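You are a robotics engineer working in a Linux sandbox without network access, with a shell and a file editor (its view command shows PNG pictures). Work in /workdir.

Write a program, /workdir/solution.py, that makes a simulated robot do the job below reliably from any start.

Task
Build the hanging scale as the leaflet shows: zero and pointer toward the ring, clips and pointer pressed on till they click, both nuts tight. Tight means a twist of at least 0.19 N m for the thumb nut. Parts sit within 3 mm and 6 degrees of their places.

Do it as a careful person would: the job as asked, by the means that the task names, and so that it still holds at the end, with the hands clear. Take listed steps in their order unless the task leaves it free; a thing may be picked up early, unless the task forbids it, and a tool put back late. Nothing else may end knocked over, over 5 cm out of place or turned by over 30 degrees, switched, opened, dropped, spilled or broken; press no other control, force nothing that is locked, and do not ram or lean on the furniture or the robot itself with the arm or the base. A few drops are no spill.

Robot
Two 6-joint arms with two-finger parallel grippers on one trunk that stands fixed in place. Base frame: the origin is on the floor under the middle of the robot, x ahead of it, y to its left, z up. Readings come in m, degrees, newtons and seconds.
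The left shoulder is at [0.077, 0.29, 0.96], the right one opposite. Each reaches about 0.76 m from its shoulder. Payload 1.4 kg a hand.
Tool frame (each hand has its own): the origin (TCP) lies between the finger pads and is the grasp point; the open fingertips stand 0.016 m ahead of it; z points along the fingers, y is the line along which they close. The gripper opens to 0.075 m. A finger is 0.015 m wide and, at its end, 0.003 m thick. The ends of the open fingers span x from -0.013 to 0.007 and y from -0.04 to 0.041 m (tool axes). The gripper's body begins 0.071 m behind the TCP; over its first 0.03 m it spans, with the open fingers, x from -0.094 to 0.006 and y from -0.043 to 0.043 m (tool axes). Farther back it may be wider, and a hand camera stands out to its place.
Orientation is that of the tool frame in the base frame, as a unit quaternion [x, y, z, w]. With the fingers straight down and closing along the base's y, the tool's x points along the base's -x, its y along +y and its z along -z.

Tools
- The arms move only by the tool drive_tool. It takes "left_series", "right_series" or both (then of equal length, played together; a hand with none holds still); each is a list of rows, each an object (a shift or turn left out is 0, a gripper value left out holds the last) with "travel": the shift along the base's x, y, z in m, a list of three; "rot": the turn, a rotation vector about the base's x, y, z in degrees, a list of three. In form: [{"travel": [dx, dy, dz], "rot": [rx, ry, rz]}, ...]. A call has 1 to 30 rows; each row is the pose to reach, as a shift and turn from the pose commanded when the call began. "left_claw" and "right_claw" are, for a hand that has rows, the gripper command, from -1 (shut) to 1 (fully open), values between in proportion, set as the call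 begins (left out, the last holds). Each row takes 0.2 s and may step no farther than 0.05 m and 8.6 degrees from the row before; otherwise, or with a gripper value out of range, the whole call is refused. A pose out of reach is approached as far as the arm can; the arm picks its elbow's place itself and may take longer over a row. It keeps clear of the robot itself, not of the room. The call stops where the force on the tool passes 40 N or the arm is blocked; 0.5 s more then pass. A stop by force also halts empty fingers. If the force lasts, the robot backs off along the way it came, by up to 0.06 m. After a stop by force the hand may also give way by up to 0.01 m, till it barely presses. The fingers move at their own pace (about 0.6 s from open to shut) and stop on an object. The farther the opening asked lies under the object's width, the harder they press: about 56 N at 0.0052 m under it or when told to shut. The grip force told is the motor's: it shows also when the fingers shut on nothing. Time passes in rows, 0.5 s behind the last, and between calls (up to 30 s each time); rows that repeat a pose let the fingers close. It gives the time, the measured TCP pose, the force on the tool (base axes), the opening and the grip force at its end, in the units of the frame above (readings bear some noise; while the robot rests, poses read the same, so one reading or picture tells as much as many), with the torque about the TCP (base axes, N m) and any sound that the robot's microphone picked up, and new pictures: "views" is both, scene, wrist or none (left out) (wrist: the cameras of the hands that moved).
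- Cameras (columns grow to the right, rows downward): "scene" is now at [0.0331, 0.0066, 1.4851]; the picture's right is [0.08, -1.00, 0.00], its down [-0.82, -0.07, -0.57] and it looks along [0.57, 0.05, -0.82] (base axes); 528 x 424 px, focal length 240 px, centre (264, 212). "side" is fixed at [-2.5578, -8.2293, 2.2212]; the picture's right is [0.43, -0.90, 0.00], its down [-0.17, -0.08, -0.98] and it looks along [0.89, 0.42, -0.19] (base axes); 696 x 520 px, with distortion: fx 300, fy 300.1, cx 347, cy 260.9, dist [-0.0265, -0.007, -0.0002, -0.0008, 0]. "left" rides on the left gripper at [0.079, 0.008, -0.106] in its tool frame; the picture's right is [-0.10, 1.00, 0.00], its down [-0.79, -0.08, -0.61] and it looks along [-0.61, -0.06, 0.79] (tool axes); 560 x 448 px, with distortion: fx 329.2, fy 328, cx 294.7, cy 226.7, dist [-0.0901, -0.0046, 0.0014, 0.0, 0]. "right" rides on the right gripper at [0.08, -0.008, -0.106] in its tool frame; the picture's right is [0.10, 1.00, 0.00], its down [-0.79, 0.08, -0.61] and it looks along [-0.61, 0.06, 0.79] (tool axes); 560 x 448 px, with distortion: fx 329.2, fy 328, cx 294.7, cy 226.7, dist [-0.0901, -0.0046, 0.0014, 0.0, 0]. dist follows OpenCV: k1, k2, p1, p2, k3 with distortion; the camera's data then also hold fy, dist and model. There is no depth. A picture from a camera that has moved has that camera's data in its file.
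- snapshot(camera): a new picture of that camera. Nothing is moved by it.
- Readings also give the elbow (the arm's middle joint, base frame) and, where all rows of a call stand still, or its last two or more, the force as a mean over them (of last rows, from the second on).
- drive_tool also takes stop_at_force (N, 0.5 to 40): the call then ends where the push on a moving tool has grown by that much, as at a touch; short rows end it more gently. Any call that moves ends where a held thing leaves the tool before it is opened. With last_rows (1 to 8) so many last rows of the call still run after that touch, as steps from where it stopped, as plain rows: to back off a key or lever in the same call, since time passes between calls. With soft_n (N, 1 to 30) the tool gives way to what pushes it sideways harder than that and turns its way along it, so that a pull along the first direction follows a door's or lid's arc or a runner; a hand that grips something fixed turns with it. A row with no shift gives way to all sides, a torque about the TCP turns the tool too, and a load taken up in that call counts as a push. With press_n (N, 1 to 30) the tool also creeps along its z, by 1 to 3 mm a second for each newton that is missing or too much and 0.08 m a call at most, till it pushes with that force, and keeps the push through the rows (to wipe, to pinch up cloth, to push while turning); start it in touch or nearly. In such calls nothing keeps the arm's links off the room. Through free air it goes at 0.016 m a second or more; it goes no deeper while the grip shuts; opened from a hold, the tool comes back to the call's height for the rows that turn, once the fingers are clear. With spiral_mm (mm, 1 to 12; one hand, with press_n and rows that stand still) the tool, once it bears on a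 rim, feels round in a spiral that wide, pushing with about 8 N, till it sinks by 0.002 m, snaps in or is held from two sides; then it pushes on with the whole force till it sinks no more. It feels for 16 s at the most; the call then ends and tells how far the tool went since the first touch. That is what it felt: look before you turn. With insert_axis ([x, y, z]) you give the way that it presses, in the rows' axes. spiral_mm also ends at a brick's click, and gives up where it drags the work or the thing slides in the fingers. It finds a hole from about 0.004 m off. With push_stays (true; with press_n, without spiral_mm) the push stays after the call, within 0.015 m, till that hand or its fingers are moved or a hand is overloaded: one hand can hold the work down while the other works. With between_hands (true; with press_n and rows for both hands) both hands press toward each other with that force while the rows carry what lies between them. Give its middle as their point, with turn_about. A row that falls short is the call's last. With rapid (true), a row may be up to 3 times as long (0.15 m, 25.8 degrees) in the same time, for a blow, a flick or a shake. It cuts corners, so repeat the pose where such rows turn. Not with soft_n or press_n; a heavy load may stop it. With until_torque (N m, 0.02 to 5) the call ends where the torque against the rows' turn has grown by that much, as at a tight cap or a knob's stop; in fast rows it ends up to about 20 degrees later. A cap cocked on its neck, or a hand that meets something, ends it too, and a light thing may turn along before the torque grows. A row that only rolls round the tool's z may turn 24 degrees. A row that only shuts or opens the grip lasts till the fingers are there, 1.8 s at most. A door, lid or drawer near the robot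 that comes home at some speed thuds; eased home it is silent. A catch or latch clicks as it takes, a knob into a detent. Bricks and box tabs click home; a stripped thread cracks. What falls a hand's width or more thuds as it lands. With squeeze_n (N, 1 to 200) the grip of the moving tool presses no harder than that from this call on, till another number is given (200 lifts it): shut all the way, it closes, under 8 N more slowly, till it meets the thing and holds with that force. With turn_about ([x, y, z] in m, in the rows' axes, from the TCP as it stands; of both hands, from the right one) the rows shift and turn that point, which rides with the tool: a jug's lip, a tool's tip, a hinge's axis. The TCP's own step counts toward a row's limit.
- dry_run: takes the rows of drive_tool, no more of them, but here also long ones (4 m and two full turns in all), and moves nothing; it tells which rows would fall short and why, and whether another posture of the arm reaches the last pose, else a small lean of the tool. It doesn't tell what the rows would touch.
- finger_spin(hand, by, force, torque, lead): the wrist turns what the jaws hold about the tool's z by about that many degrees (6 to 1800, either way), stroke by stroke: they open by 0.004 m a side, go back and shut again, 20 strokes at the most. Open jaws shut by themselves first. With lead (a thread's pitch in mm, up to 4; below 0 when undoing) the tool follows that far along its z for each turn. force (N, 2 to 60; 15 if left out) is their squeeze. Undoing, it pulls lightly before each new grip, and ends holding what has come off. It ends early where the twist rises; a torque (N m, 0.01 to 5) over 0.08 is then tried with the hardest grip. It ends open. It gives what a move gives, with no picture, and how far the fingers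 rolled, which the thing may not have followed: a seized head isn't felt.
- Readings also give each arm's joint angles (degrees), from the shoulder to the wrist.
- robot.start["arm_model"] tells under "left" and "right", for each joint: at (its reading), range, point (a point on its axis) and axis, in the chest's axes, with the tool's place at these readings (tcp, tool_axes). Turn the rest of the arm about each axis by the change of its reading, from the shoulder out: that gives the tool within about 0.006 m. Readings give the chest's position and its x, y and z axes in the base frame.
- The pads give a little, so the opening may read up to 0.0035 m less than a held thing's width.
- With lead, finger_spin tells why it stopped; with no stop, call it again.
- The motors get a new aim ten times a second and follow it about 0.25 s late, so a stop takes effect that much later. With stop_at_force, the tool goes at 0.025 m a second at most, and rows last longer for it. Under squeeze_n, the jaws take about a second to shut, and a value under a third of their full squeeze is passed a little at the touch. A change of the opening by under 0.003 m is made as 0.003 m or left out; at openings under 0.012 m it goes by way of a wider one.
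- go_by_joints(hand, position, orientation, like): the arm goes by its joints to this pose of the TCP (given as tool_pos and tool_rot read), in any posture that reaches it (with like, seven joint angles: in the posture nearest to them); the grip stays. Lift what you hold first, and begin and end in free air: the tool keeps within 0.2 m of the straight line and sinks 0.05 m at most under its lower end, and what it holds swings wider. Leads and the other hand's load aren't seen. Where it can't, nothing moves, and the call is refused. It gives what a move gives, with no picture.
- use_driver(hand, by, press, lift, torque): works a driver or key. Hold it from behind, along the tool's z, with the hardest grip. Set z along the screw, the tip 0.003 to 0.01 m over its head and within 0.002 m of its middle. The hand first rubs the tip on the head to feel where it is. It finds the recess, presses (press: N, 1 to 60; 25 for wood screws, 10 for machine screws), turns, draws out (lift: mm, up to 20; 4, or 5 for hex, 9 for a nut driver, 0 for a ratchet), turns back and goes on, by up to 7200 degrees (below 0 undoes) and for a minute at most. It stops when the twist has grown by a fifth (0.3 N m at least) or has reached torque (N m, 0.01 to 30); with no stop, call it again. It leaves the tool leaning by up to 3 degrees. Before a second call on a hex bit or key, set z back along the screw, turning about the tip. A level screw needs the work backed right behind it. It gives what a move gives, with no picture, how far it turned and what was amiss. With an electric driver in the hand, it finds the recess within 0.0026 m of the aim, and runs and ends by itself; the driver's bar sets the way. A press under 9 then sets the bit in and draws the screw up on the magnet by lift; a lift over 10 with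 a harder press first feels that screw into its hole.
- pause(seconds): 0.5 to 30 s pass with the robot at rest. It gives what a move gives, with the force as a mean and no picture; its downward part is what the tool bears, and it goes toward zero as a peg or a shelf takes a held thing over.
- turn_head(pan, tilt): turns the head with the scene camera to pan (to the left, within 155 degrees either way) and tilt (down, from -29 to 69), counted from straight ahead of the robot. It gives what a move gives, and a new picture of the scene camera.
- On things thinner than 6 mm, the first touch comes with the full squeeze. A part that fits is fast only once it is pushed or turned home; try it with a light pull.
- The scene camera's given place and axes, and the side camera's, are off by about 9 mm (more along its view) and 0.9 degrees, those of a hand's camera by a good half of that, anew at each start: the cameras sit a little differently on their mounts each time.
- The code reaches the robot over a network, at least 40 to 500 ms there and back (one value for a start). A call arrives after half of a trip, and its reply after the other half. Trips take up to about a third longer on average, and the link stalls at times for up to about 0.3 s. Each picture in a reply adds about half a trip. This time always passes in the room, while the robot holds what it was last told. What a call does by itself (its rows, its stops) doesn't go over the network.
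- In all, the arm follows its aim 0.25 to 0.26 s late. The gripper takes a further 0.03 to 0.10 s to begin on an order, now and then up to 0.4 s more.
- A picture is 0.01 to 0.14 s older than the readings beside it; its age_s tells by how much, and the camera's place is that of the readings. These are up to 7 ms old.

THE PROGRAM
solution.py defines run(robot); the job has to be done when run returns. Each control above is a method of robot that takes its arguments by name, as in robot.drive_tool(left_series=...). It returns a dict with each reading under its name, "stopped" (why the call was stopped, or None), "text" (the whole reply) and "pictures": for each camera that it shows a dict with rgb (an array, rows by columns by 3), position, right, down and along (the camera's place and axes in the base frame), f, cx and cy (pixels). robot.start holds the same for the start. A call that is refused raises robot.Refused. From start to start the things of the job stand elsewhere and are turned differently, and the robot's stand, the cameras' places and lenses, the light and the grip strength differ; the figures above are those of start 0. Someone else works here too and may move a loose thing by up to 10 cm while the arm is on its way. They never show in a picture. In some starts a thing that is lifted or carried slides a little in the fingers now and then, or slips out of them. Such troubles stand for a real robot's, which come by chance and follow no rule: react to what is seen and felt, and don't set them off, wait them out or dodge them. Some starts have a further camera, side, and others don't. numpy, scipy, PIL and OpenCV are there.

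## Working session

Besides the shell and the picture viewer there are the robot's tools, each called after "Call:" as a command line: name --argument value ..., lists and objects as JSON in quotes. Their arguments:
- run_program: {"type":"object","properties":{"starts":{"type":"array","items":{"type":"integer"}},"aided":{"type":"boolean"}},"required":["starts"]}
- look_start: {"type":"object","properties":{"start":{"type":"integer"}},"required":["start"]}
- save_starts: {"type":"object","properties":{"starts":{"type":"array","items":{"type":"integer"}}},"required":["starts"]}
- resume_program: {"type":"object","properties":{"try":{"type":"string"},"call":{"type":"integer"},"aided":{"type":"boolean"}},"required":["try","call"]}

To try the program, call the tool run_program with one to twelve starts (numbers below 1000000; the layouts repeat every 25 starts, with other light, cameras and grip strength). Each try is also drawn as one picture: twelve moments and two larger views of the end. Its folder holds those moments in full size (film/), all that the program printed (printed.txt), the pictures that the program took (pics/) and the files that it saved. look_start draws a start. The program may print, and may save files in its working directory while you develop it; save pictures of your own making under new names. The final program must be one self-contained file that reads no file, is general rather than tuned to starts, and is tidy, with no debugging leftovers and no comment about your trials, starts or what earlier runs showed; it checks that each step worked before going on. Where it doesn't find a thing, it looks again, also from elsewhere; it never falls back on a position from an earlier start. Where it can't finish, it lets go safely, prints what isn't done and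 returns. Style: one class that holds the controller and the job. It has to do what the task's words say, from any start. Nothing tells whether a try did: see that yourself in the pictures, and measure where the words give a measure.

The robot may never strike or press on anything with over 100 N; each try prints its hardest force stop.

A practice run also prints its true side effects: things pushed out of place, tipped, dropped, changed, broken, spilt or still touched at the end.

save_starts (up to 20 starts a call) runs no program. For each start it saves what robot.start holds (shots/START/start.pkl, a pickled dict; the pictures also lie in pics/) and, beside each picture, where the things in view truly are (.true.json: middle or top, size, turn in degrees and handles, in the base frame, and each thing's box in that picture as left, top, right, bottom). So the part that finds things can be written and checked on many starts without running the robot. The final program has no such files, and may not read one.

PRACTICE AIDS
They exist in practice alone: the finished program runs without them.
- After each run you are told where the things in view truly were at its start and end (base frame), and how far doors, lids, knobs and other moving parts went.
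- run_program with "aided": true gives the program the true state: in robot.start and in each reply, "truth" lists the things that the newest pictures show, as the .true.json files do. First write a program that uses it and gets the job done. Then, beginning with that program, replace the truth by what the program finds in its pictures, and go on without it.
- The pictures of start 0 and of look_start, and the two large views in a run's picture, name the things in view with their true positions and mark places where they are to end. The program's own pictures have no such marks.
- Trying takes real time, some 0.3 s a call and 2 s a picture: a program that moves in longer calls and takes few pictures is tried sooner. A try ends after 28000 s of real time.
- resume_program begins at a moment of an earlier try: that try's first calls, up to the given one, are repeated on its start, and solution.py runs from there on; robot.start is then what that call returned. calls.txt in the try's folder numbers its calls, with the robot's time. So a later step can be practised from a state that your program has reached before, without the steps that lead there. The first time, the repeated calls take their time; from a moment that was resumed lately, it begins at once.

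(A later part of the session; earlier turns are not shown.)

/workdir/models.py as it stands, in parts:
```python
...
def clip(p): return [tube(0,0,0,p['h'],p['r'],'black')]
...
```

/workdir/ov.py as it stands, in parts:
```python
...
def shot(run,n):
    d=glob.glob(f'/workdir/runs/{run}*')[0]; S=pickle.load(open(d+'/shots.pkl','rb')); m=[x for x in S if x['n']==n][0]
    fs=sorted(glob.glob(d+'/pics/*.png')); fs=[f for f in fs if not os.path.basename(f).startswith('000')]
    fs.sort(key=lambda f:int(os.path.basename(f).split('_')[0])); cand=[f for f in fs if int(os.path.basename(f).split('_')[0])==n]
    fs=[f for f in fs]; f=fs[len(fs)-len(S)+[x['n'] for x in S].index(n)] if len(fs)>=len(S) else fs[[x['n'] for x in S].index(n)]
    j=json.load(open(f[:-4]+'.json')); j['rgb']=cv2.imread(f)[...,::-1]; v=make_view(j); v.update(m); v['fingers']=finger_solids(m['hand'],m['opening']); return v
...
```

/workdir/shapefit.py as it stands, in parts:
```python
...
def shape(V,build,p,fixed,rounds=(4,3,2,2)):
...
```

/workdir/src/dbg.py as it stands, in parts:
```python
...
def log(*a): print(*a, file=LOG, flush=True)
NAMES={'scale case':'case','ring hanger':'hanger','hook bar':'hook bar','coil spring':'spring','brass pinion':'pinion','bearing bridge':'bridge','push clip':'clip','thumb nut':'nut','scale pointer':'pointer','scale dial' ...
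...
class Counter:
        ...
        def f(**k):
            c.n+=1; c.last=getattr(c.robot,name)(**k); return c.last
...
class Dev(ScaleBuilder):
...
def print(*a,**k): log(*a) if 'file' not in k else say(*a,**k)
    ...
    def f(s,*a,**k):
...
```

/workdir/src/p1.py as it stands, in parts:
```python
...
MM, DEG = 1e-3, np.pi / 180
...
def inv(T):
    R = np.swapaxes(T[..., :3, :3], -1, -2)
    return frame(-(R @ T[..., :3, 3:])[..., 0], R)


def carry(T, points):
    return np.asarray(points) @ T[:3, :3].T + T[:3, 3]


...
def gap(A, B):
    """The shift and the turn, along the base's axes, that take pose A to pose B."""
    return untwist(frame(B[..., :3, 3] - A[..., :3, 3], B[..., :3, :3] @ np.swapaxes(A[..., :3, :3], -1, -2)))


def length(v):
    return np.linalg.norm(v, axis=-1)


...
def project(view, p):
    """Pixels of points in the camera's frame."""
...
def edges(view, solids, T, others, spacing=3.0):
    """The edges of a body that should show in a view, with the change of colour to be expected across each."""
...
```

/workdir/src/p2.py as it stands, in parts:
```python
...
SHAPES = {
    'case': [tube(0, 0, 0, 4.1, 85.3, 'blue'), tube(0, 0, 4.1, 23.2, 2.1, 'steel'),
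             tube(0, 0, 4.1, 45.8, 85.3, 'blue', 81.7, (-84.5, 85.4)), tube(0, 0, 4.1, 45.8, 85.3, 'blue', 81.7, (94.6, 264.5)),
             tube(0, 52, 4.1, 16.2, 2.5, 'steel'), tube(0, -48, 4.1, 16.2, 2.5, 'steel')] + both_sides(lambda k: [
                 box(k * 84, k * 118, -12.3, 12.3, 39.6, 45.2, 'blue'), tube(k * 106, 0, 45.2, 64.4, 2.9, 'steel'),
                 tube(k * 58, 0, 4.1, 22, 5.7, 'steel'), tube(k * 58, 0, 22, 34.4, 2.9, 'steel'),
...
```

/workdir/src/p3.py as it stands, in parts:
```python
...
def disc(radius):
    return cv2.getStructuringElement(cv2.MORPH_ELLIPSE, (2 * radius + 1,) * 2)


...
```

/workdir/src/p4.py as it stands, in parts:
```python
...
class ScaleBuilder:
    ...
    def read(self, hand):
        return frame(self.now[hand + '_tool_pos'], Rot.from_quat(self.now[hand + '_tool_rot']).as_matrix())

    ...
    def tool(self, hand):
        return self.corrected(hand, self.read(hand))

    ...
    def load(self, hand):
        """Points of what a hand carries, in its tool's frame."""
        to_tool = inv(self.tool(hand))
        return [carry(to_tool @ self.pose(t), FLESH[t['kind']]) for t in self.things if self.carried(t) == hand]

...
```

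View /workdir/v/a.png

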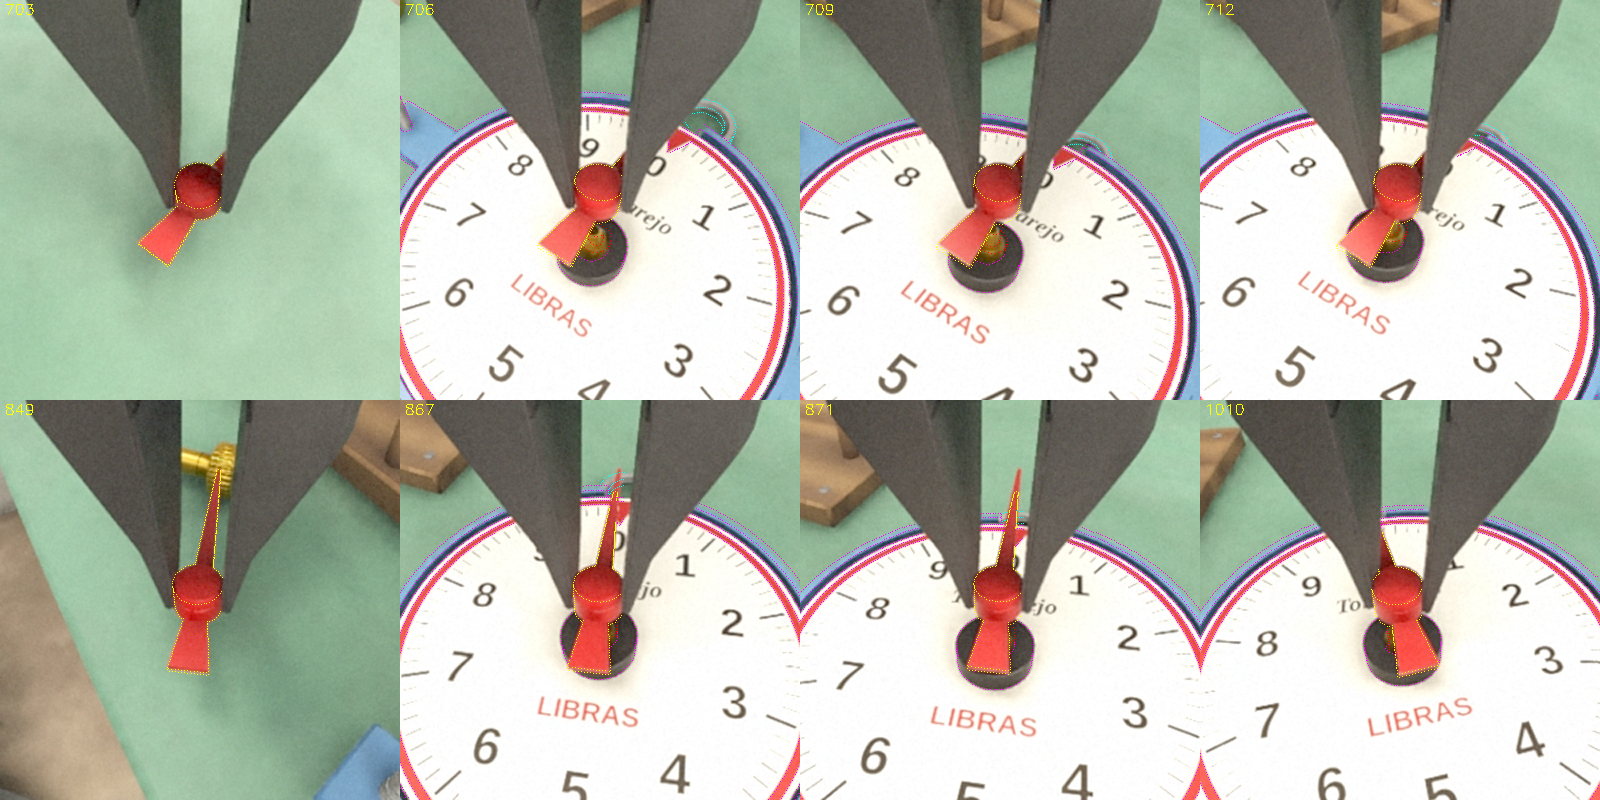

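```bash
cd /workdir
cat > slides.py <<'EOF'
# slides.py RUN.. : true changes of a held part in the tool between consecutive shots
import sys
exec(open('/workdir/ov.py').read().split("if __name__")[0])
tot=0
for d in sorted(sum((glob.glob(f'/workdir/runs/{r}*') for r in sys.argv[1:]),[])):
    S=pickle.load(open(d+'/shots.pkl','rb')); prev=None; out=[]
    for m in S:
        held=[(k,T) for k,T,h,se in m['poses'] if h and h==m['hand']]
        if not held or not m['truth']: prev=None; continue
        k,T=held[0]; tr=[t for t in m['truth'] if NAMES.get(t['name'])==k]
        if not tr: continue
        t=min(tr,key=lambda t:length(np.array(t['centre'])-T[:3,3])); tool=m['camera']@inv(m['mount'])
        if length(np.array(t['centre'])-tool[:3,3])>.16: continue
        p=carry(inv(tool),np.array(t['centre']))*1e3; est=np.degrees(np.arccos(abs(T[2,2])))
        if prev and prev[0]==k:
            tot+=1; move=length(gap(prev[2],tool)[:3])*1e3; rot=length(gap(prev[2],tool)[3:])/DEG
            H=prev[3]; pred=np.degrees(np.arccos(np.clip((tool@H)[2,2],-1,1)))
            if length(p-prev[1])>2.5+move/60 and k!='case': out.append('%s#%d%s %s mv%d'%(k[:4],m['n'],m['tag'][:3],(p-prev[1]).round().astype(int),move))
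        prev=(k,p,tool,inv(tool)@T)
    print(d.split('/')[-1],'; '.join(out))
print(tot)
EOF
python slides.py 037 039 | cut -c1-900
```

```text
037_start101 
037_start102 hook#160ins [ 9 -4 -7] mv245; hang#221ins [-1  1 -3] mv18; pini#384ins [ 4 -1 -1] mv10; pini#389ins [-6  1  2] mv10; pini#397ins [ 5 -1  1] mv6; pini#417ins [2 0 2] mv5; pini#434ins [-2  0 -3] mv9; pini#441ins [-2  0  2] mv6; pini#479ins [-1  0 -3] mv5
037_start103 
037_start104 hook#141ins [ 6  5 -1] mv284; hang#179ins [ 0  0 -3] mv21
037_start105 
037_start106 spri#104put [ 0 18  0] mv470; clip#148put [ 2 12  1] mv232; hook#241ins [ 3 -2  0] mv33; hang#340ins [-3  3 -1] mv4; hang#345ins [ 2 -4  2] mv5; hang#365ins [-4  0 -2] mv5; hang#386ins [-3  0  0] mv11; spri#404ins [-7  5 -4] mv448; spri#447ins [  1 -22  -2] mv370; brid#500ins [-4 -7 -2] mv324; clip#534ins [ -1 -15  -4] mv242; clip#683ins [ 2 -2  0] mv3; clip#688ins [-3  1  2] mv3; clip#722ins [ 3 -2 -1] mv3; clip#726ins [-1  1  2] mv3; clip#767ins [-3  1  1] mv5; clip#800ins [ 3 -3  0] mv3; clip#805put [-2 14  2] mv262; clip#828ins [ -1 -13  -2] mv259; clip#865ins [4 0 0] mv3; clip#873ins [-4  0 -1] mv4; clip#892ins [ 4 -1  0] mv3; clip#900ins [-4  0  0] mv4; clip#934ins [-1  1 -3] mv5; clip#936ins [ 4 -1  1] mv3; clip#965ins [ 2 -1  2] mv3; clip#975ins [-2  1 -2] mv6; clip#977ins [ 3 -2  0] mv3; clip#983put [-3 13  2] mv261; dial#1172ins [ 2  2 -2] mv6; poin#1229ins [ 0  1 
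039_start101 hook#379ins [-24  -6   0] mv249; spri#438ins [-2  6 -4] mv277; pini#507ins [-2 -1 -2] mv4; brid#553ins [-1  0 -3] mv7; dial#667put [-14   2   5] mv287; poin#713put [-11  -8   4] mv233; cove#766ins [-11  -9   1] mv400; cove#769ins [-1 -4  2] mv33; cove#773ins [-1 -3  4] mv4; cove#777ins [ 0 -4  6] mv4; cove#781ins [ 1 -4  6] mv3; cove#785ins [ 3 -5  4] mv1; cove#790ins [ 1 -6  0] mv3; cove#794ins [  9 -28  13] mv39
039_start102 hook#163put [  2   5 -13] mv253; hang#222ins [-6  6  4] mv224; hang#226put [ 4 -6  0] mv163; hang#411ins [ 2  2 -7] mv7; hang#415ins [ 0 -2  7] mv8; hang#447ins [ 1  2 -5] mv6; hang#452ins [ 3 -1  3] mv1; hang#457ins [ 2  2 -5] mv5; hang#461ins [-6 -1  3] mv10; hang#465ins [ 2 -4  3] mv11; hang#473ins [-3  1  0] mv4; hang#478ins [ 1  1 -2] mv6; hang#492ins [-1  4 -1] mv9; hang#496ins [ 0 -4  2] mv6; hang#503ins [ 3 -1  0] mv5; hang#522ins [ 3  1 -4] mv0; hang#527ins [-1  0  4] mv3; hang#532ins [ 4  0 -5] mv8; hang#536ins [-4 -2  7] mv2; hang#540ins [-1  6 -4] mv29; hang#553ins [ 5 -4  2] mv5; hang#562ins [ 4 -3 -2] mv4; hang#570ins [ 0 -3  2] mv17; hang#579ins [-3  2  0] mv3; hang#583ins [-2  2 -1] mv3; hang#606ins [ 4 -1 -1] mv5; hang#613put [-3 -9 -1] mv249; hang#637ins [ 1 10  2] mv250; hang#641ins [ 1 -3  1] mv12; hang#653ins [-1  1 -2] mv3; hang#725ins [-1  2 -1] mv4; h
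039_start103 
039_start104 hang#85put [ 5 -1 -1] mv150; hook#147put [-9 10  1] mv459; hang#203ins [ 3  0 -9] mv20; hang#207ins [ 3 -1  2] mv19; hang#211ins [6 0 0] mv6; hang#215ins [3 1 1] mv8; hang#219ins [2 1 3] mv2; hang#222put [ 0 -3  9] mv120; hang#258ins [-1  3 16] mv44; hang#285ins [-1  3  0] mv4; hang#308ins [-3 -1 -6] mv19; hang#323ins [-3  0 -5] mv12; hang#325ins [-2  4 -5] mv7; hang#435ins [-1  0 -4] mv24; spri#468ins [ 1  2 -1] mv2; dial#734put [-12   0   6] mv220; dial#754ins [-1 -9 -6] mv261; poin#781ins [-6  2 -2] mv162; poin#813ins [-2  1  3] mv4
039_start105 hang#301ins [-3  0  1] mv6; poin#910ins [1 0 2] mv2; cove#1088ins [3 2 1] mv38; cove#1092ins [-2 -2  0] mv3; cove#1109ins [-2  2 -2] mv12; cove#1130ins [-1 -3  0] mv1; cove#1135ins [-1  2 -2] mv7
039_start106 spri#87put [ 9 16  2] mv339; hang#255ins [ 2  1 -1] mv3; hang#259ins [ 0 -1 -8] mv17; hang#262ins [ 3  0 -1] mv10; hang#270ins [ 2 -2 -2] mv9; hang#274ins [-6  2  1] mv13; hang#304ins [ 0 -5  2] mv161; hang#308ins [3 3 0] mv5; hang#316ins [-2 -3 -6] mv20; hang#390ins [-1  1 -5] mv19; spri#406ins [ -7 -15  -3] mv221; spri#443ins [-10  -3  -3] mv474; brid#493ins [-2 -8 -3] mv341
973
```

```bash
cd /workdir && cat > slides.py <<'EOF'
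# slides.py RUN.. : true changes of a held part's box in the hand's picture between consecutive shots
import sys
exec(open('/workdir/ov.py').read().split("if __name__")[0])
tot=0
for d in sorted(sum((glob.glob(f'/workdir/runs/{r}*') for r in sys.argv[1:]),[])):
    if not os.path.exists(d+'/shots.pkl'): continue
    S=pickle.load(open(d+'/shots.pkl','rb')); prev=None; out=[]
    for m in S:
        held=[(k,T) for k,T,h,se in m['poses'] if h and h==m['hand']]
        if not held or not m['truth']: prev=None; continue
        k,T=held[0]; tr=[t for t in m['truth'] if NAMES.get(t['name'])==k]
        if not tr: continue
        t=min(tr,key=lambda t:length(np.array(t['centre'])-T[:3,3])); tool=m['camera']@inv(m['mount'])
        if tot==0: print(t)
        b=t.get('box') or t.get('boxes'); b=np.array(b[m['hand']] if isinstance(b,dict) else b,float)
        tot+=1
        if prev and prev[0]==k and k!='case':
            move=length(gap(prev[2],tool)[:3])*1e3
            if np.abs(b-prev[1]).max()>2.5 and move>24: out.append('%s#%d%s %s mv%d'%(k[:4],m['n'],m['tag'][:3],(b-prev[1]).round().astype(int),move))
        prev=(k,b,tool)
    print(d.split('/')[-1],'; '.join(out))
print(tot)
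EOF
python slides.py 037 039 | cut -c1-700
```

```text
{'name': 'scale case', 'centre': [0.565, -0.055, 0.815], 'size': [0.236, 0.171, 0.066], 'yaw': -91.0, 'tilt': 3, 'foot_top_z': [0.778, 0.852]}
037_start101 
037_start102 
037_start103 
037_start104 
037_start105 
037_start106 
039_start101 
039_start102 
039_start103 
039_start104 
039_start105 
039_start106 
1112
```

```bash
cd /workdir && cat > slides.py <<'EOF'
# slides.py RUN.. : image shift (px) of a held part between consecutive shots with a long move between
import sys
exec(open('/workdir/ov.py').read().split("if __name__")[0])
def grad(v):
    L=np.log(cv2.GaussianBlur(v['rgb'].astype(np.float32),(0,0),1.)+8); return np.sqrt(np.minimum((cv2.Sobel(L,-1,1,0)**2+cv2.Sobel(L,-1,0,1)**2).sum(2),.6))
for d in sorted(sum((glob.glob(f'/workdir/runs/{r}*') for r in sys.argv[1:]),[])):
    if not os.path.exists(d+'/shots.pkl'): continue
    S=pickle.load(open(d+'/shots.pkl','rb')); prev=None; out=[]; run=d.split('/')[-1]; n=0
    for m in S:
        held=[(k,T) for k,T,h,se in m['poses'] if h and h==m['hand']]
        if not held: prev=None; continue
        k,T=held[0]
        if prev and prev[0]==k and k!='case' and length(gap(prev[1]['camera'],m['camera'])[:3])>.08:
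            a,b=shot(run,prev[1]['n']),shot(run,m['n']); P=inv(m['camera'])@T; e=edges(a,SHAPES[k],P,[(a['fingers'],inv(m['mount']))],1.)
            if e:
                mask=np.zeros(a['rgb'].shape[:2],np.uint8); uv=project(a,carry(P,e['P'])).round().astype(int); mask[uv[:,1].clip(0,447),uv[:,0].clip(0,559)]=1; mask=cv2.dilate(mask,disc(3))
                ga,gb=grad(a),grad(b); w=(ga-ga[mask>0].mean())*mask; r=cv2.matchTemplate(cv2.copyMakeBorder(gb,25,25,25,25,cv2.BORDER_REPLICATE),w,cv2.TM_CCORR); _,sc,_,at=cv2.minMaxLoc(r); n+=1
                if max(abs(at[0]-25),abs(at[1]-25))>1: out.append('%s#%d-%d (%d,%d) %.2f'%(k[:4],prev[1]['n'],m['n'],at[0]-25,at[1]-25,r[25,25]/sc))
        prev=(k,m)
    print(run,n,'; '.join(out),flush=True)
EOF
python slides.py 037 039 2>&1 | cut -c1-700
```

```text
037_start101 0 
037_start102 8 pini#293-295 (0,2) 0.92; pini#481-486 (0,6) 0.86
037_start103 2 
037_start104 6 
037_start105 2 
037_start106 32 clip#145-148 (22,-7) 0.85; nut#1470-1473 (1,21) 0.94; nut#1667-1669 (3,19) 0.74
039_start101 15 clip#575-577 (13,-24) 0.53; poin#730-732 (0,2) 0.96
039_start102 9 hang#220-222 (0,2) 0.94
039_start103 0 
039_start104 18 hang#219-222 (7,-3) 0.46; clip#690-692 (18,22) 0.71
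039_start105 25 clip#605-607 (8,-9) 0.56; poin#703-706 (-19,-25) 0.92; poin#824-830 (0,2) 0.84; poin#849-851 (-7,-21) 0.72
039_start106 15 hang#274-279 (-2,25) 0.35; pini#467-469 (21,-12) 0.75
```

```bash
cd /workdir && cat > tilts.py <<'EOF'
# tilts.py RUN.. : per grasp, jumps of the estimated hold (deg) and est/true tilt before and after
import sys
exec(open('/workdir/ov.py').read().split("if __name__")[0])
for d in sorted(sum((glob.glob(f'/workdir/runs/{r}*') for r in sys.argv[1:]),[])):
    if not os.path.exists(d+'/shots.pkl'): continue
    S=pickle.load(open(d+'/shots.pkl','rb')); prev=None; out=[]
    for m in S:
        held=[(k,T) for k,T,h,se in m['poses'] if h and h==m['hand']]
        if not held or not m['truth']: prev=None; continue
        k,T=held[0]; tr=[t for t in m['truth'] if NAMES.get(t['name'])==k]; tool=m['camera']@inv(m['mount']); H=inv(tool)@T
        true=min(tr,key=lambda t:length(np.array(t['centre'])-T[:3,3]))['tilt'] if tr else -1; tilt=lambda T:np.degrees(np.arccos(np.clip(T[2,2],-1,1)))
        if prev and prev[0]==k and k!='case':
            j=np.degrees(np.arccos(np.clip(H[:3,2]@prev[1][:3,2],-1,1)))
            if j>2.5: out.append('%s#%d j%.0f (%.0f>%.0f true %d)%s'%(k[:4],prev[2]['n'],j,tilt(prev[3]@prev[1]),tilt(prev[3]@H),prev[4],''.join(' %.2f'%x for x in (lambda f:(max(f[:2]),max(f)))([f[2] for f in prev[2]['fits'] if f[0]==k]))))
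        prev=(k,H,m,tool,true)
    print(d.split('/')[-1],'; '.join(out[:14]))
EOF
python tilts.py 039 037 | cut -c1-800
```

```text
037_start101 
037_start102 pini#295 j13 (0>13 true 1) 0.40 0.54; pini#301 j6 (0>6 true 13) 0.47 0.57; pini#384 j6 (5>1 true 5) 0.37 0.51; pini#389 j14 (1>14 true 4) 0.35 0.49; pini#397 j3 (0>3 true 17) 0.41 0.60; pini#425 j3 (1>4 true 16) 0.46 0.62
037_start103 
037_start104 
037_start105 
037_start106 nut#1477 j10 (0>10 true 1) 0.46 0.97
039_start101 cove#773 j4 (1>3 true 3) 0.41 0.73; cove#777 j4 (1>4 true 4) 0.51 0.80; cove#781 j3 (0>3 true 3) 0.45 0.77; cove#790 j4 (0>3 true 3) 0.33 0.80
039_start102 hang#220 j14 (1>15 true 15) 0.27 0.64; hang#222 j11 (1>12 true 8) 0.20 0.48; hang#443 j10 (0>10 true 0) 0.46 0.55; hang#461 j9 (4>13 true 13) 0.43 0.61; hang#488 j11 (0>11 true 1) 0.49 0.60; hang#492 j10 (3>13 true 14) 0.46 0.64; hang#518 j6 (0>6 true 1) 0.44 0.57; hang#532 j4 (1>4 true 4) 0.46 0.60; hang#536 j13 (2>14 true 3) 0.44 0.55; hang#566 j8 (3>11 true 13) 0.49 0.66; hang#606 j6 (6>6 true 5) 0.50 0.64; hang#676 j5 (1>4 true 1) 0.49 0.66; hang#727 j7 (6>4 true 2) 0.45 0.65
039_start103 
039_start104 hang#203 j18 (1>17 true 18) 0.28 0.56; hang#308 j16 (1>15 true 14) 0.30 0.59; hang#323 j11 (1>11 true 12) 0.24 0.49; poin#781 j6 (1>5 true 2) 0.67 0.77
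039_start105 poin#703 j6 (1>5 true 0) 0.74 0.94; poin#706 j11 (0>11 true 6) 0.62 0.78; poin#867 j9 (1>10 true 1) 0.63 0.78; poin#995 j7 (1>6 true 1) 0.45 0.84
039_start106 hang#251 j5 (1>5 true 5) 0.47 0.64; hang#259 j11 (1>12 true 13) 0.35 0.72; hang#262 j3 (0>3 true 5) 0.41 0.59; hang#301 j14 (1>16 true 11) 0.19 0.54; hang#304 j9 (1>9 true 6) 0.33 0.43; hang#308 j8 (0>8 true 6) 0.31 0.48; hang#312 j11 (0>11 true 10) 0.19 0.42
```

```bash
cd /workdir && wc -l src/*.py && ls
```

```text
   124 src/dbg.py
     4 src/end.py
   378 src/p1.py
   206 src/p2.py
   132 src/p3.py
   308 src/p4.py
   232 src/p5.py
   194 src/p6.py
   261 src/p7.py
   239 src/p8.py
  2078 total
__pycache__
adds.py
base.py
bias.py
build.py
calib.pkl
calib.py
calib2.py
caseT.pkl
cl.py
crop.py
det.py
dev.py
dims.py
dry.py
dt.py
ed.py
ed.tmp.py
ed10.py
ed6.py
ed7.py
ed8.py
ed9.py
exp
ffit.py
fitall.py
grid.py
hold.py
kin.py
lg.py
models.py
mont.py
o1.txt
o2.txt
off.py
ov.py
p8_old.py
params.pkl
pics
pin.py
refit.py
runs
shapefit.py
shots
showstep.py
slides.py
solution.py
src
st.py
start0
sub.py
t.py
t1.py
t2.py
t3.py
t4.py
tile.py
tilts.py
tr.py
v
vis.py
```

```bash
cd /workdir && cat src/p7.py
```

```text
    # ------------------------------------------------------------ taking, putting and drawing things

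    def grip(self, hand, opening):
        self.drive(hand, [self.tool(hand)] * 2, opening)

    def lift(self, hand, height):
        self.settle(hand, raised(self.tool(hand), height), 2 * MM, 2)

    def lower(self, hand, goal, beyond):
        """Goes slowly down to a pose and tries to go beyond, so as to bear lightly on what it meets. Gives the height left."""
        end = raised(goal, -beyond)
        self.drive(hand, self.within_reach(hand, np.array([*self.straight(self.tool(hand), end, 0.004), end])))
        return self.tool(hand)[2, 3] - goal[2, 3]

    def press(self, hand, force, depth, **options):
        """Lets the tool creep straight down, through about that depth of free air, till it bears with a force."""
        self.drive(hand, [self.tool(hand)] * min(5 + int(depth / 0.0016), 30), press_n=force, insert_axis=[0, 0, -1], **options)

    def seek(self, thing):
        """Takes a close look at a loose part, and searches for it if it is no longer there."""
        kind = thing['kind']
        if kind == 'case':
            return self.seek_case()
        self.forget(thing)
        self.unseen |= length(CHART - middle(kind, thing['T'])[:2]) < 0.13
        self.glance(middle(kind, thing['T']), close_range(kind))
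        self.find(kind)
        thing.update(T=self.things[-1]['T'])
        self.things[-1], self.views = thing, []

    def seek_case(self):
        """Looks for the case about where it was, from above, and then from elsewhere."""
        case, ground = self.case, self.ground([self.case])
        for distance in (0.3, 0.36, 0.4, 0.33):
            view = self.glance(middle('case', case['T']), distance)
            guesses = [T for _, poses in self.spot(view, 'case', ground, [case])[:1] for T in poses[0] @ turn('z', [0, 180])] if view else []
            guesses = [case['T']] * bool(view) + [T for T in guesses if T[:3, 0] @ case['T'][:3, 0] > 0]
            fits = [self.see(view, case, (12, 12, 6, 8), 40, T @ turn('z', spin)) for T in guesses for spin in (0, 7, -7)]
            found = max(fits, key=lambda found: found['share'], default=dict(share=0))
            if found['share'] > 0.5:
                case['T'], self.views = found['T'], []
                return
        raise RuntimeError('the case is lost from sight')

    def spy(self, hand, thing, errors, search):
        """Corrects the pose of a thing on the bench by a picture from where the hand is. Tells whether it showed."""
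        if thing['kind'] in ROUND:
            thing['T'], errors = self.resting(thing), (errors[0], 0.3, 0.3, errors[3])
        found = self.see(self.look(hand), thing, errors, search)
        if found['share'] > 0.5:
            poses = alike(thing['kind'], found['T'])
            thing['T'] = poses[length(gap(poses, thing['T'])[:, 3:]).argmin()]
        return found['share'] > 0.5

    def reckon(self, thing, height):
        """Takes a held thing to be at this height, on the same line of sight from the hand's camera."""
        T, tool = self.pose(thing), self.tool(thing['hand'])
        sight = T[:3, 3] - (tool @ self.mount[thing['hand']])[:3, 3]
        thing['hold'] = inv(tool) @ frame(sight * (height - T[2, 3]) / min(sight[2], -0.03)) @ T

    def swivelled(self, thing, turns):
        """The poses of a held thing after these turns between the pads."""
        pivot = frame(TIP - 3 * MM * UP)
        return self.tool(thing['hand']) @ pivot @ turns @ inv(pivot) @ thing['hold']

    def check_lean(self, pinion, view):
        """Corrects a held pinion's lean by the length of its patch of colour, which tells it better than its edges do."""
        signs = np.float32(coloured(view, 'brass') | coloured(view, 'wood') & (view['light'] < -15)) * 2 - 1
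        angles = np.arange(-22.5, 23, 1.5)
        poses = self.swivelled(pinion, turn('y', angles))
        scores = np.array([match(view, signs, 'pinion', inv(self.camera(view)) @ T, 14)[0] for T in poses])
        if scores.max() > max(scores[np.abs(angles) < 4].max() + 0.02, 0.72):
            pinion.update(hold=inv(self.tool(pinion['hand'])) @ poses[scores.argmax()], share=1.0)

    def check_hold(self, thing, view, play=1.5 * MM):
        """Corrects how a thing sits in the fingers by a view. Tells whether it is still there."""
        if thing['kind'] == 'pinion':
            self.check_lean(thing, view)
        hand, kind, T = thing['hand'], thing['kind'], self.pose(thing)
        lean = 1 if kind in ('dial', 'cover') else 0.05
        found = self.see(view, thing, (0.3, 0.3, lean, 0.5))
        if found['share'] < 0.95 * thing['share']:
            found = max(found, self.see(view, thing, (2, 1.5, lean, 2), 8), key=lambda f: f['share'] + 0.06 * (f is found))
        if found['share'] < {'clip': 0, 'pinion': 0.35, 'nut': 0.5}.get(kind, 0.8 * thing['share']):
            turns = np.vstack([turn('y', [0, 6, -6, 15, -15]), turn('z', [5, -5])])[:5 if kind in ROUND else 7]
            tries = [self.see(view, thing, (3, 3, 5, 4), 16, guess) for guess in self.swivelled(thing, turns)]
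            signs = self.signs(view, MATERIALS[SHAPES[kind][0]['material']], [thing])
            found = max([found] + tries, key=lambda f: f['share'] + 2 * match(view, signs, kind, f['seen'], 0)[0] + 0.15 * (f is found))
        if found['share'] > 0.35:
            thing.update(hold=inv(self.tool(hand)) @ found['T'], share=max(found['share'], 0.6))
            x = gap(T, found['T'])
            if length(np.cross(x[:3], unit(T[:3, 3] - self.camera(view)[:3, 3]))) < play and length(x[3:]) < ASKEW and kind != 'cover':
                self.reckon(thing, T[2, 3])
        return found['share'] > 0.35 and self.opening(hand) > 0.7 * MM

    def take(self, thing, hand, grasp):
        """Picks a thing up. Tells whether it is in the hand; if not, its place has been looked at anew."""
        kind = thing['kind']
        G, width = self.grasps[kind]['tool'][grasp], self.grasps[kind]['width'][grasp]
        self.make_way(hand)
        self.travel(hand, raised(thing['T'] @ G, 0.035), width + SPARE)
        if not self.spy(hand, thing, (8, 6, 8, 6) if kind == 'bridge' else (8, 2, 1, 5), 30):
            self.seek(thing)
            return False
        for height in (0.016, 0.014):
            cost = self.handling(kind, self.resting(thing)[None], self.terrain([thing]))[0, HANDS.index(hand), grasp]
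            if length(gap(self.tool(hand), thing['T'] @ G)[3:]) > ASKEW or np.isinf(cost) and height > 0.015:
                return False
            self.settle(hand, raised(thing['T'] @ G, height), MM, 2)
            if height > 0.015:
                self.spy(hand, thing, (2, 1.5, 1, 2), 8)
        left = self.lower(hand, thing['T'] @ G, (1 if kind in ROUND + ('case', 'bridge') else 4) * MM)
        if left < 3.5 * MM:
            self.grip(hand, 0)
            if -4.5 * MM < self.opening(hand) - width < 2 * MM:
                tips = carry(self.tool(hand), gripper_points(width))[:, 2].min() - carry(thing['T'], POINTS[kind])[:, 2].min()
                thing.update(hand=hand, hold=inv(self.tool(hand)) @ raised(thing['T'], min(tips, 0)), share=1.0, grasp=grasp)
                self.lift(hand, 0.03)
                if self.check_hold(thing, self.look(hand), 4 * MM):
                    if length(untwist(thing['hold'] @ G)[3:]) > ASKEW:
                        raise Mishap(f'the {kind} is held the wrong way')
                    return True
                self.lower(hand, thing['T'] @ G, 0)
                thing.update(hand=None)
        self.grip(hand, width + SPARE)
        self.lift(hand, 0.04)
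        self.seek(thing)
        self.shun(thing, grasp)
        return False

    def shun(self, thing, grasp):
        """Makes a grasp that has failed, and those like it, dearer."""
        tools = self.grasps[thing['kind']]['tool']
        thing['misses'] = thing['misses'] + 2.0 * (length(gap(tools, tools[grasp]) * (1, 1, 1, 0.02, 0.02, 0.02)) < 0.007)

    def ease(self, hand, left, beyond):
        """Takes back most of the push that lower() left."""
        self.slide_to(hand, raised(self.tool(hand), np.clip(left + beyond - 1.5 * MM, 0, 0.012)))

    def let_go(self, thing):
        """Opens the fingers as far as there is room, and draws them off upward."""
        hand, tool, rise = thing['hand'], self.tool(thing['hand']), 0.06 if thing['kind'] == 'case' else 0.032
        thing.update(T=self.pose(thing), hand=None)
        H, widths = cv2.dilate(self.terrain(), disc(1)), self.opening(hand) + np.array([18, 14, 11, 8]) * MM
        width = next((w for w in widths if clearance(H, raised(tool, 3 * MM)[None], gripper_points(w))[0] > 0), widths[-1])
        self.grip(hand, max(width, 13 * MM))
        self.drive(hand, self.within_reach(hand, self.straight(self.tool(hand), raised(self.tool(hand), rise), 0.006)))

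    def put(self, thing, goal):
        """Puts what a hand holds down on the bench."""
        hand, kind = thing['hand'], thing['kind']
        tool = goal @ self.grasps[kind]['tool'][thing['grasp']]
        hover = (0.035 if kind == 'case' else 0.015) + max(self.bench - carry(tool @ thing['hold'], POINTS[kind])[:, 2].min(), 0)
        self.travel(hand, raised(tool, hover))
        if self.check_hold(thing, self.look(hand)):
            held = tool @ thing['hold']
            x = gap(held, goal) * (1 if kind in ROUND else (1, 1, 0, 0, 0, 1))
            if length(x[3:]) < ASKEW:
                tool = self.within_reach(hand, frame(held[:3, 3]) @ twist(x) @ frame(-held[:3, 3]) @ tool)
        self.settle(hand, raised(tool, hover - 0.005), 1.5 * MM)
        left = self.lower(hand, tool, 4 * MM)
        self.ease(hand, left, 4 * MM)
        if kind == 'case':
            self.settle(hand, raised(tool, max(left, 0)), 1.5 * MM, 3)
        self.let_go(thing)
        if length(gap(thing['T'], goal)[3:]) < 90 * DEG:
            thing['T'] = goal
        if not self.spy(hand, thing, (6, 2, 1, 5), 20):
            self.seek(thing)

    def draw_near(self, thing):
        """Draws a part that can't be gripped where it lies to a better place, under a fingertip."""
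        kind, H = thing['kind'], self.terrain([thing])
        ways = list(self.drags(thing))
        if not ways:
            raise RuntimeError(f'the {kind} is out of reach')
        far = self.remoteness(H)
        hand, first, last, after, _ = min(ways, key=lambda way: way[4] + min(
            self.handling(kind, alike(kind, way[3])[::3], H).min(), 25 + 80 * far[square(middle(kind, way[3]))]))
        before = thing['T']
        self.make_way(hand)
        self.travel(hand, raised(first, 0.025), 0)
        if self.spy(hand, thing, (8, 2, 1, 5), 30):
            shift = frame(middle(kind, thing['T']) - middle(kind, before))
            first, last = self.within_reach(hand, shift @ np.array([first, last]))
            for height in (0.008, MM):
                self.settle(hand, raised(first, height), MM, 2)
            self.bear(hand, [first, *self.straight(first, last, 0.004)], TIP, 4 * unit(last[:3, 3] - first[:3, 3]) - 7 * UP)
            self.lift(hand, 0.03)
            thing['T'] = after
            thing['drawn'].append(first[:3, 3])
        self.seek(thing)

    def put_aside(self, thing):
        self.fetch(thing, np.minimum(self.seating(thing['kind'], 0, self.site[None])[0].min(0), 20), False)

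    def make_room(self, thing, final, direct):
        """Puts other parts aside if they alone keep a part from being taken or from changing hands. Tells whether it did."""
        kind, others = thing['kind'], [t for t in self.loose() if t is not thing and t['kind'] not in HANDLES]
        cost, _, grasp, pose, goal = self.route(thing, final, direct, others)
        if np.isinf(cost) or self.kept:
            return False
        places = [pose] if goal is None else [pose, goal]
        self.kept = [(SHAPES[kind], T) for T in places]
        taken = cv2.dilate(height_map(self.kept, 0), disc(16)) > 0
        for T in places:
            points = carry(T @ self.grasps[kind]['tool'][grasp], gripper_points(self.grasps[kind]['width'][grasp] + SPARE))
            taken[cells(points[points[:, 2] < self.bench + 0.035, :2])] = True
        way = [t for t in others if cv2.dilate(np.uint8(taken), disc(4))[cells(footprint(t['kind'], t['T']))].any()]
        try:
            for other in way:
                self.put_aside(other)
        finally:
            self.kept = []
        return bool(way)

    def fetch(self, thing, final, direct=True):
        """Gets a thing into a hand, in a grasp whose final cost is low. Not direct: puts it aside."""
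        for _ in range(12):
            cost, hand, grasp, pose, goal = self.route(thing, final, direct)
            if np.isinf(cost):
                self.make_room(thing, final, direct) or self.draw_near(thing)
                continue
            thing['T'] = pose
            if self.take(thing, hand, grasp):
                if goal is not None:
                    self.put(thing, goal)
                if goal is None or not direct:
                    return
        raise RuntimeError(f"the {thing['kind']} could not be picked up")

    def level(self):
        return self.case['T'][2, 2] > np.cos(2.5 * DEG)

    def move_case(self, steps):
        """Clears a place on the bench where the arms can do these steps, and stands the case there."""
        if self.all('dial')[0]['seat'] is not None:
            raise RuntimeError('the scale has got out of reach')
        self.site, looked = self.work_spot(steps), False
        while (way := [thing for thing in self.loose() if self.in_the_way(thing, self.site[None])[0]]) or not looked:
            looked = not way
            if way:
                self.put_aside(way[0])
            for thing in self.loose() if looked and self.level() else ():
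                if length(middle(thing['kind'], thing['T']) - self.site[:3, 3]) < 0.25:
                    self.seek(thing)
        for _ in range(4):
            self.fetch(self.case, self.handling('case', self.site[None], self.terrain([self.case]))[0])
            self.put(self.case, self.site)
            x = gap(self.case['T'], self.site)
            if not self.level():
                raise Mishap('something lies under the case')
            if length(x[:2]) < 0.008 and abs(x[5]) < 5 * DEG:
                break
        else:
            raise Mishap('the case could not be stood in its place')
        self.mark_case(0)
        for hand in HANDS:
            self.measure_arm(hand, 3)
        self.site = self.case['T']
```

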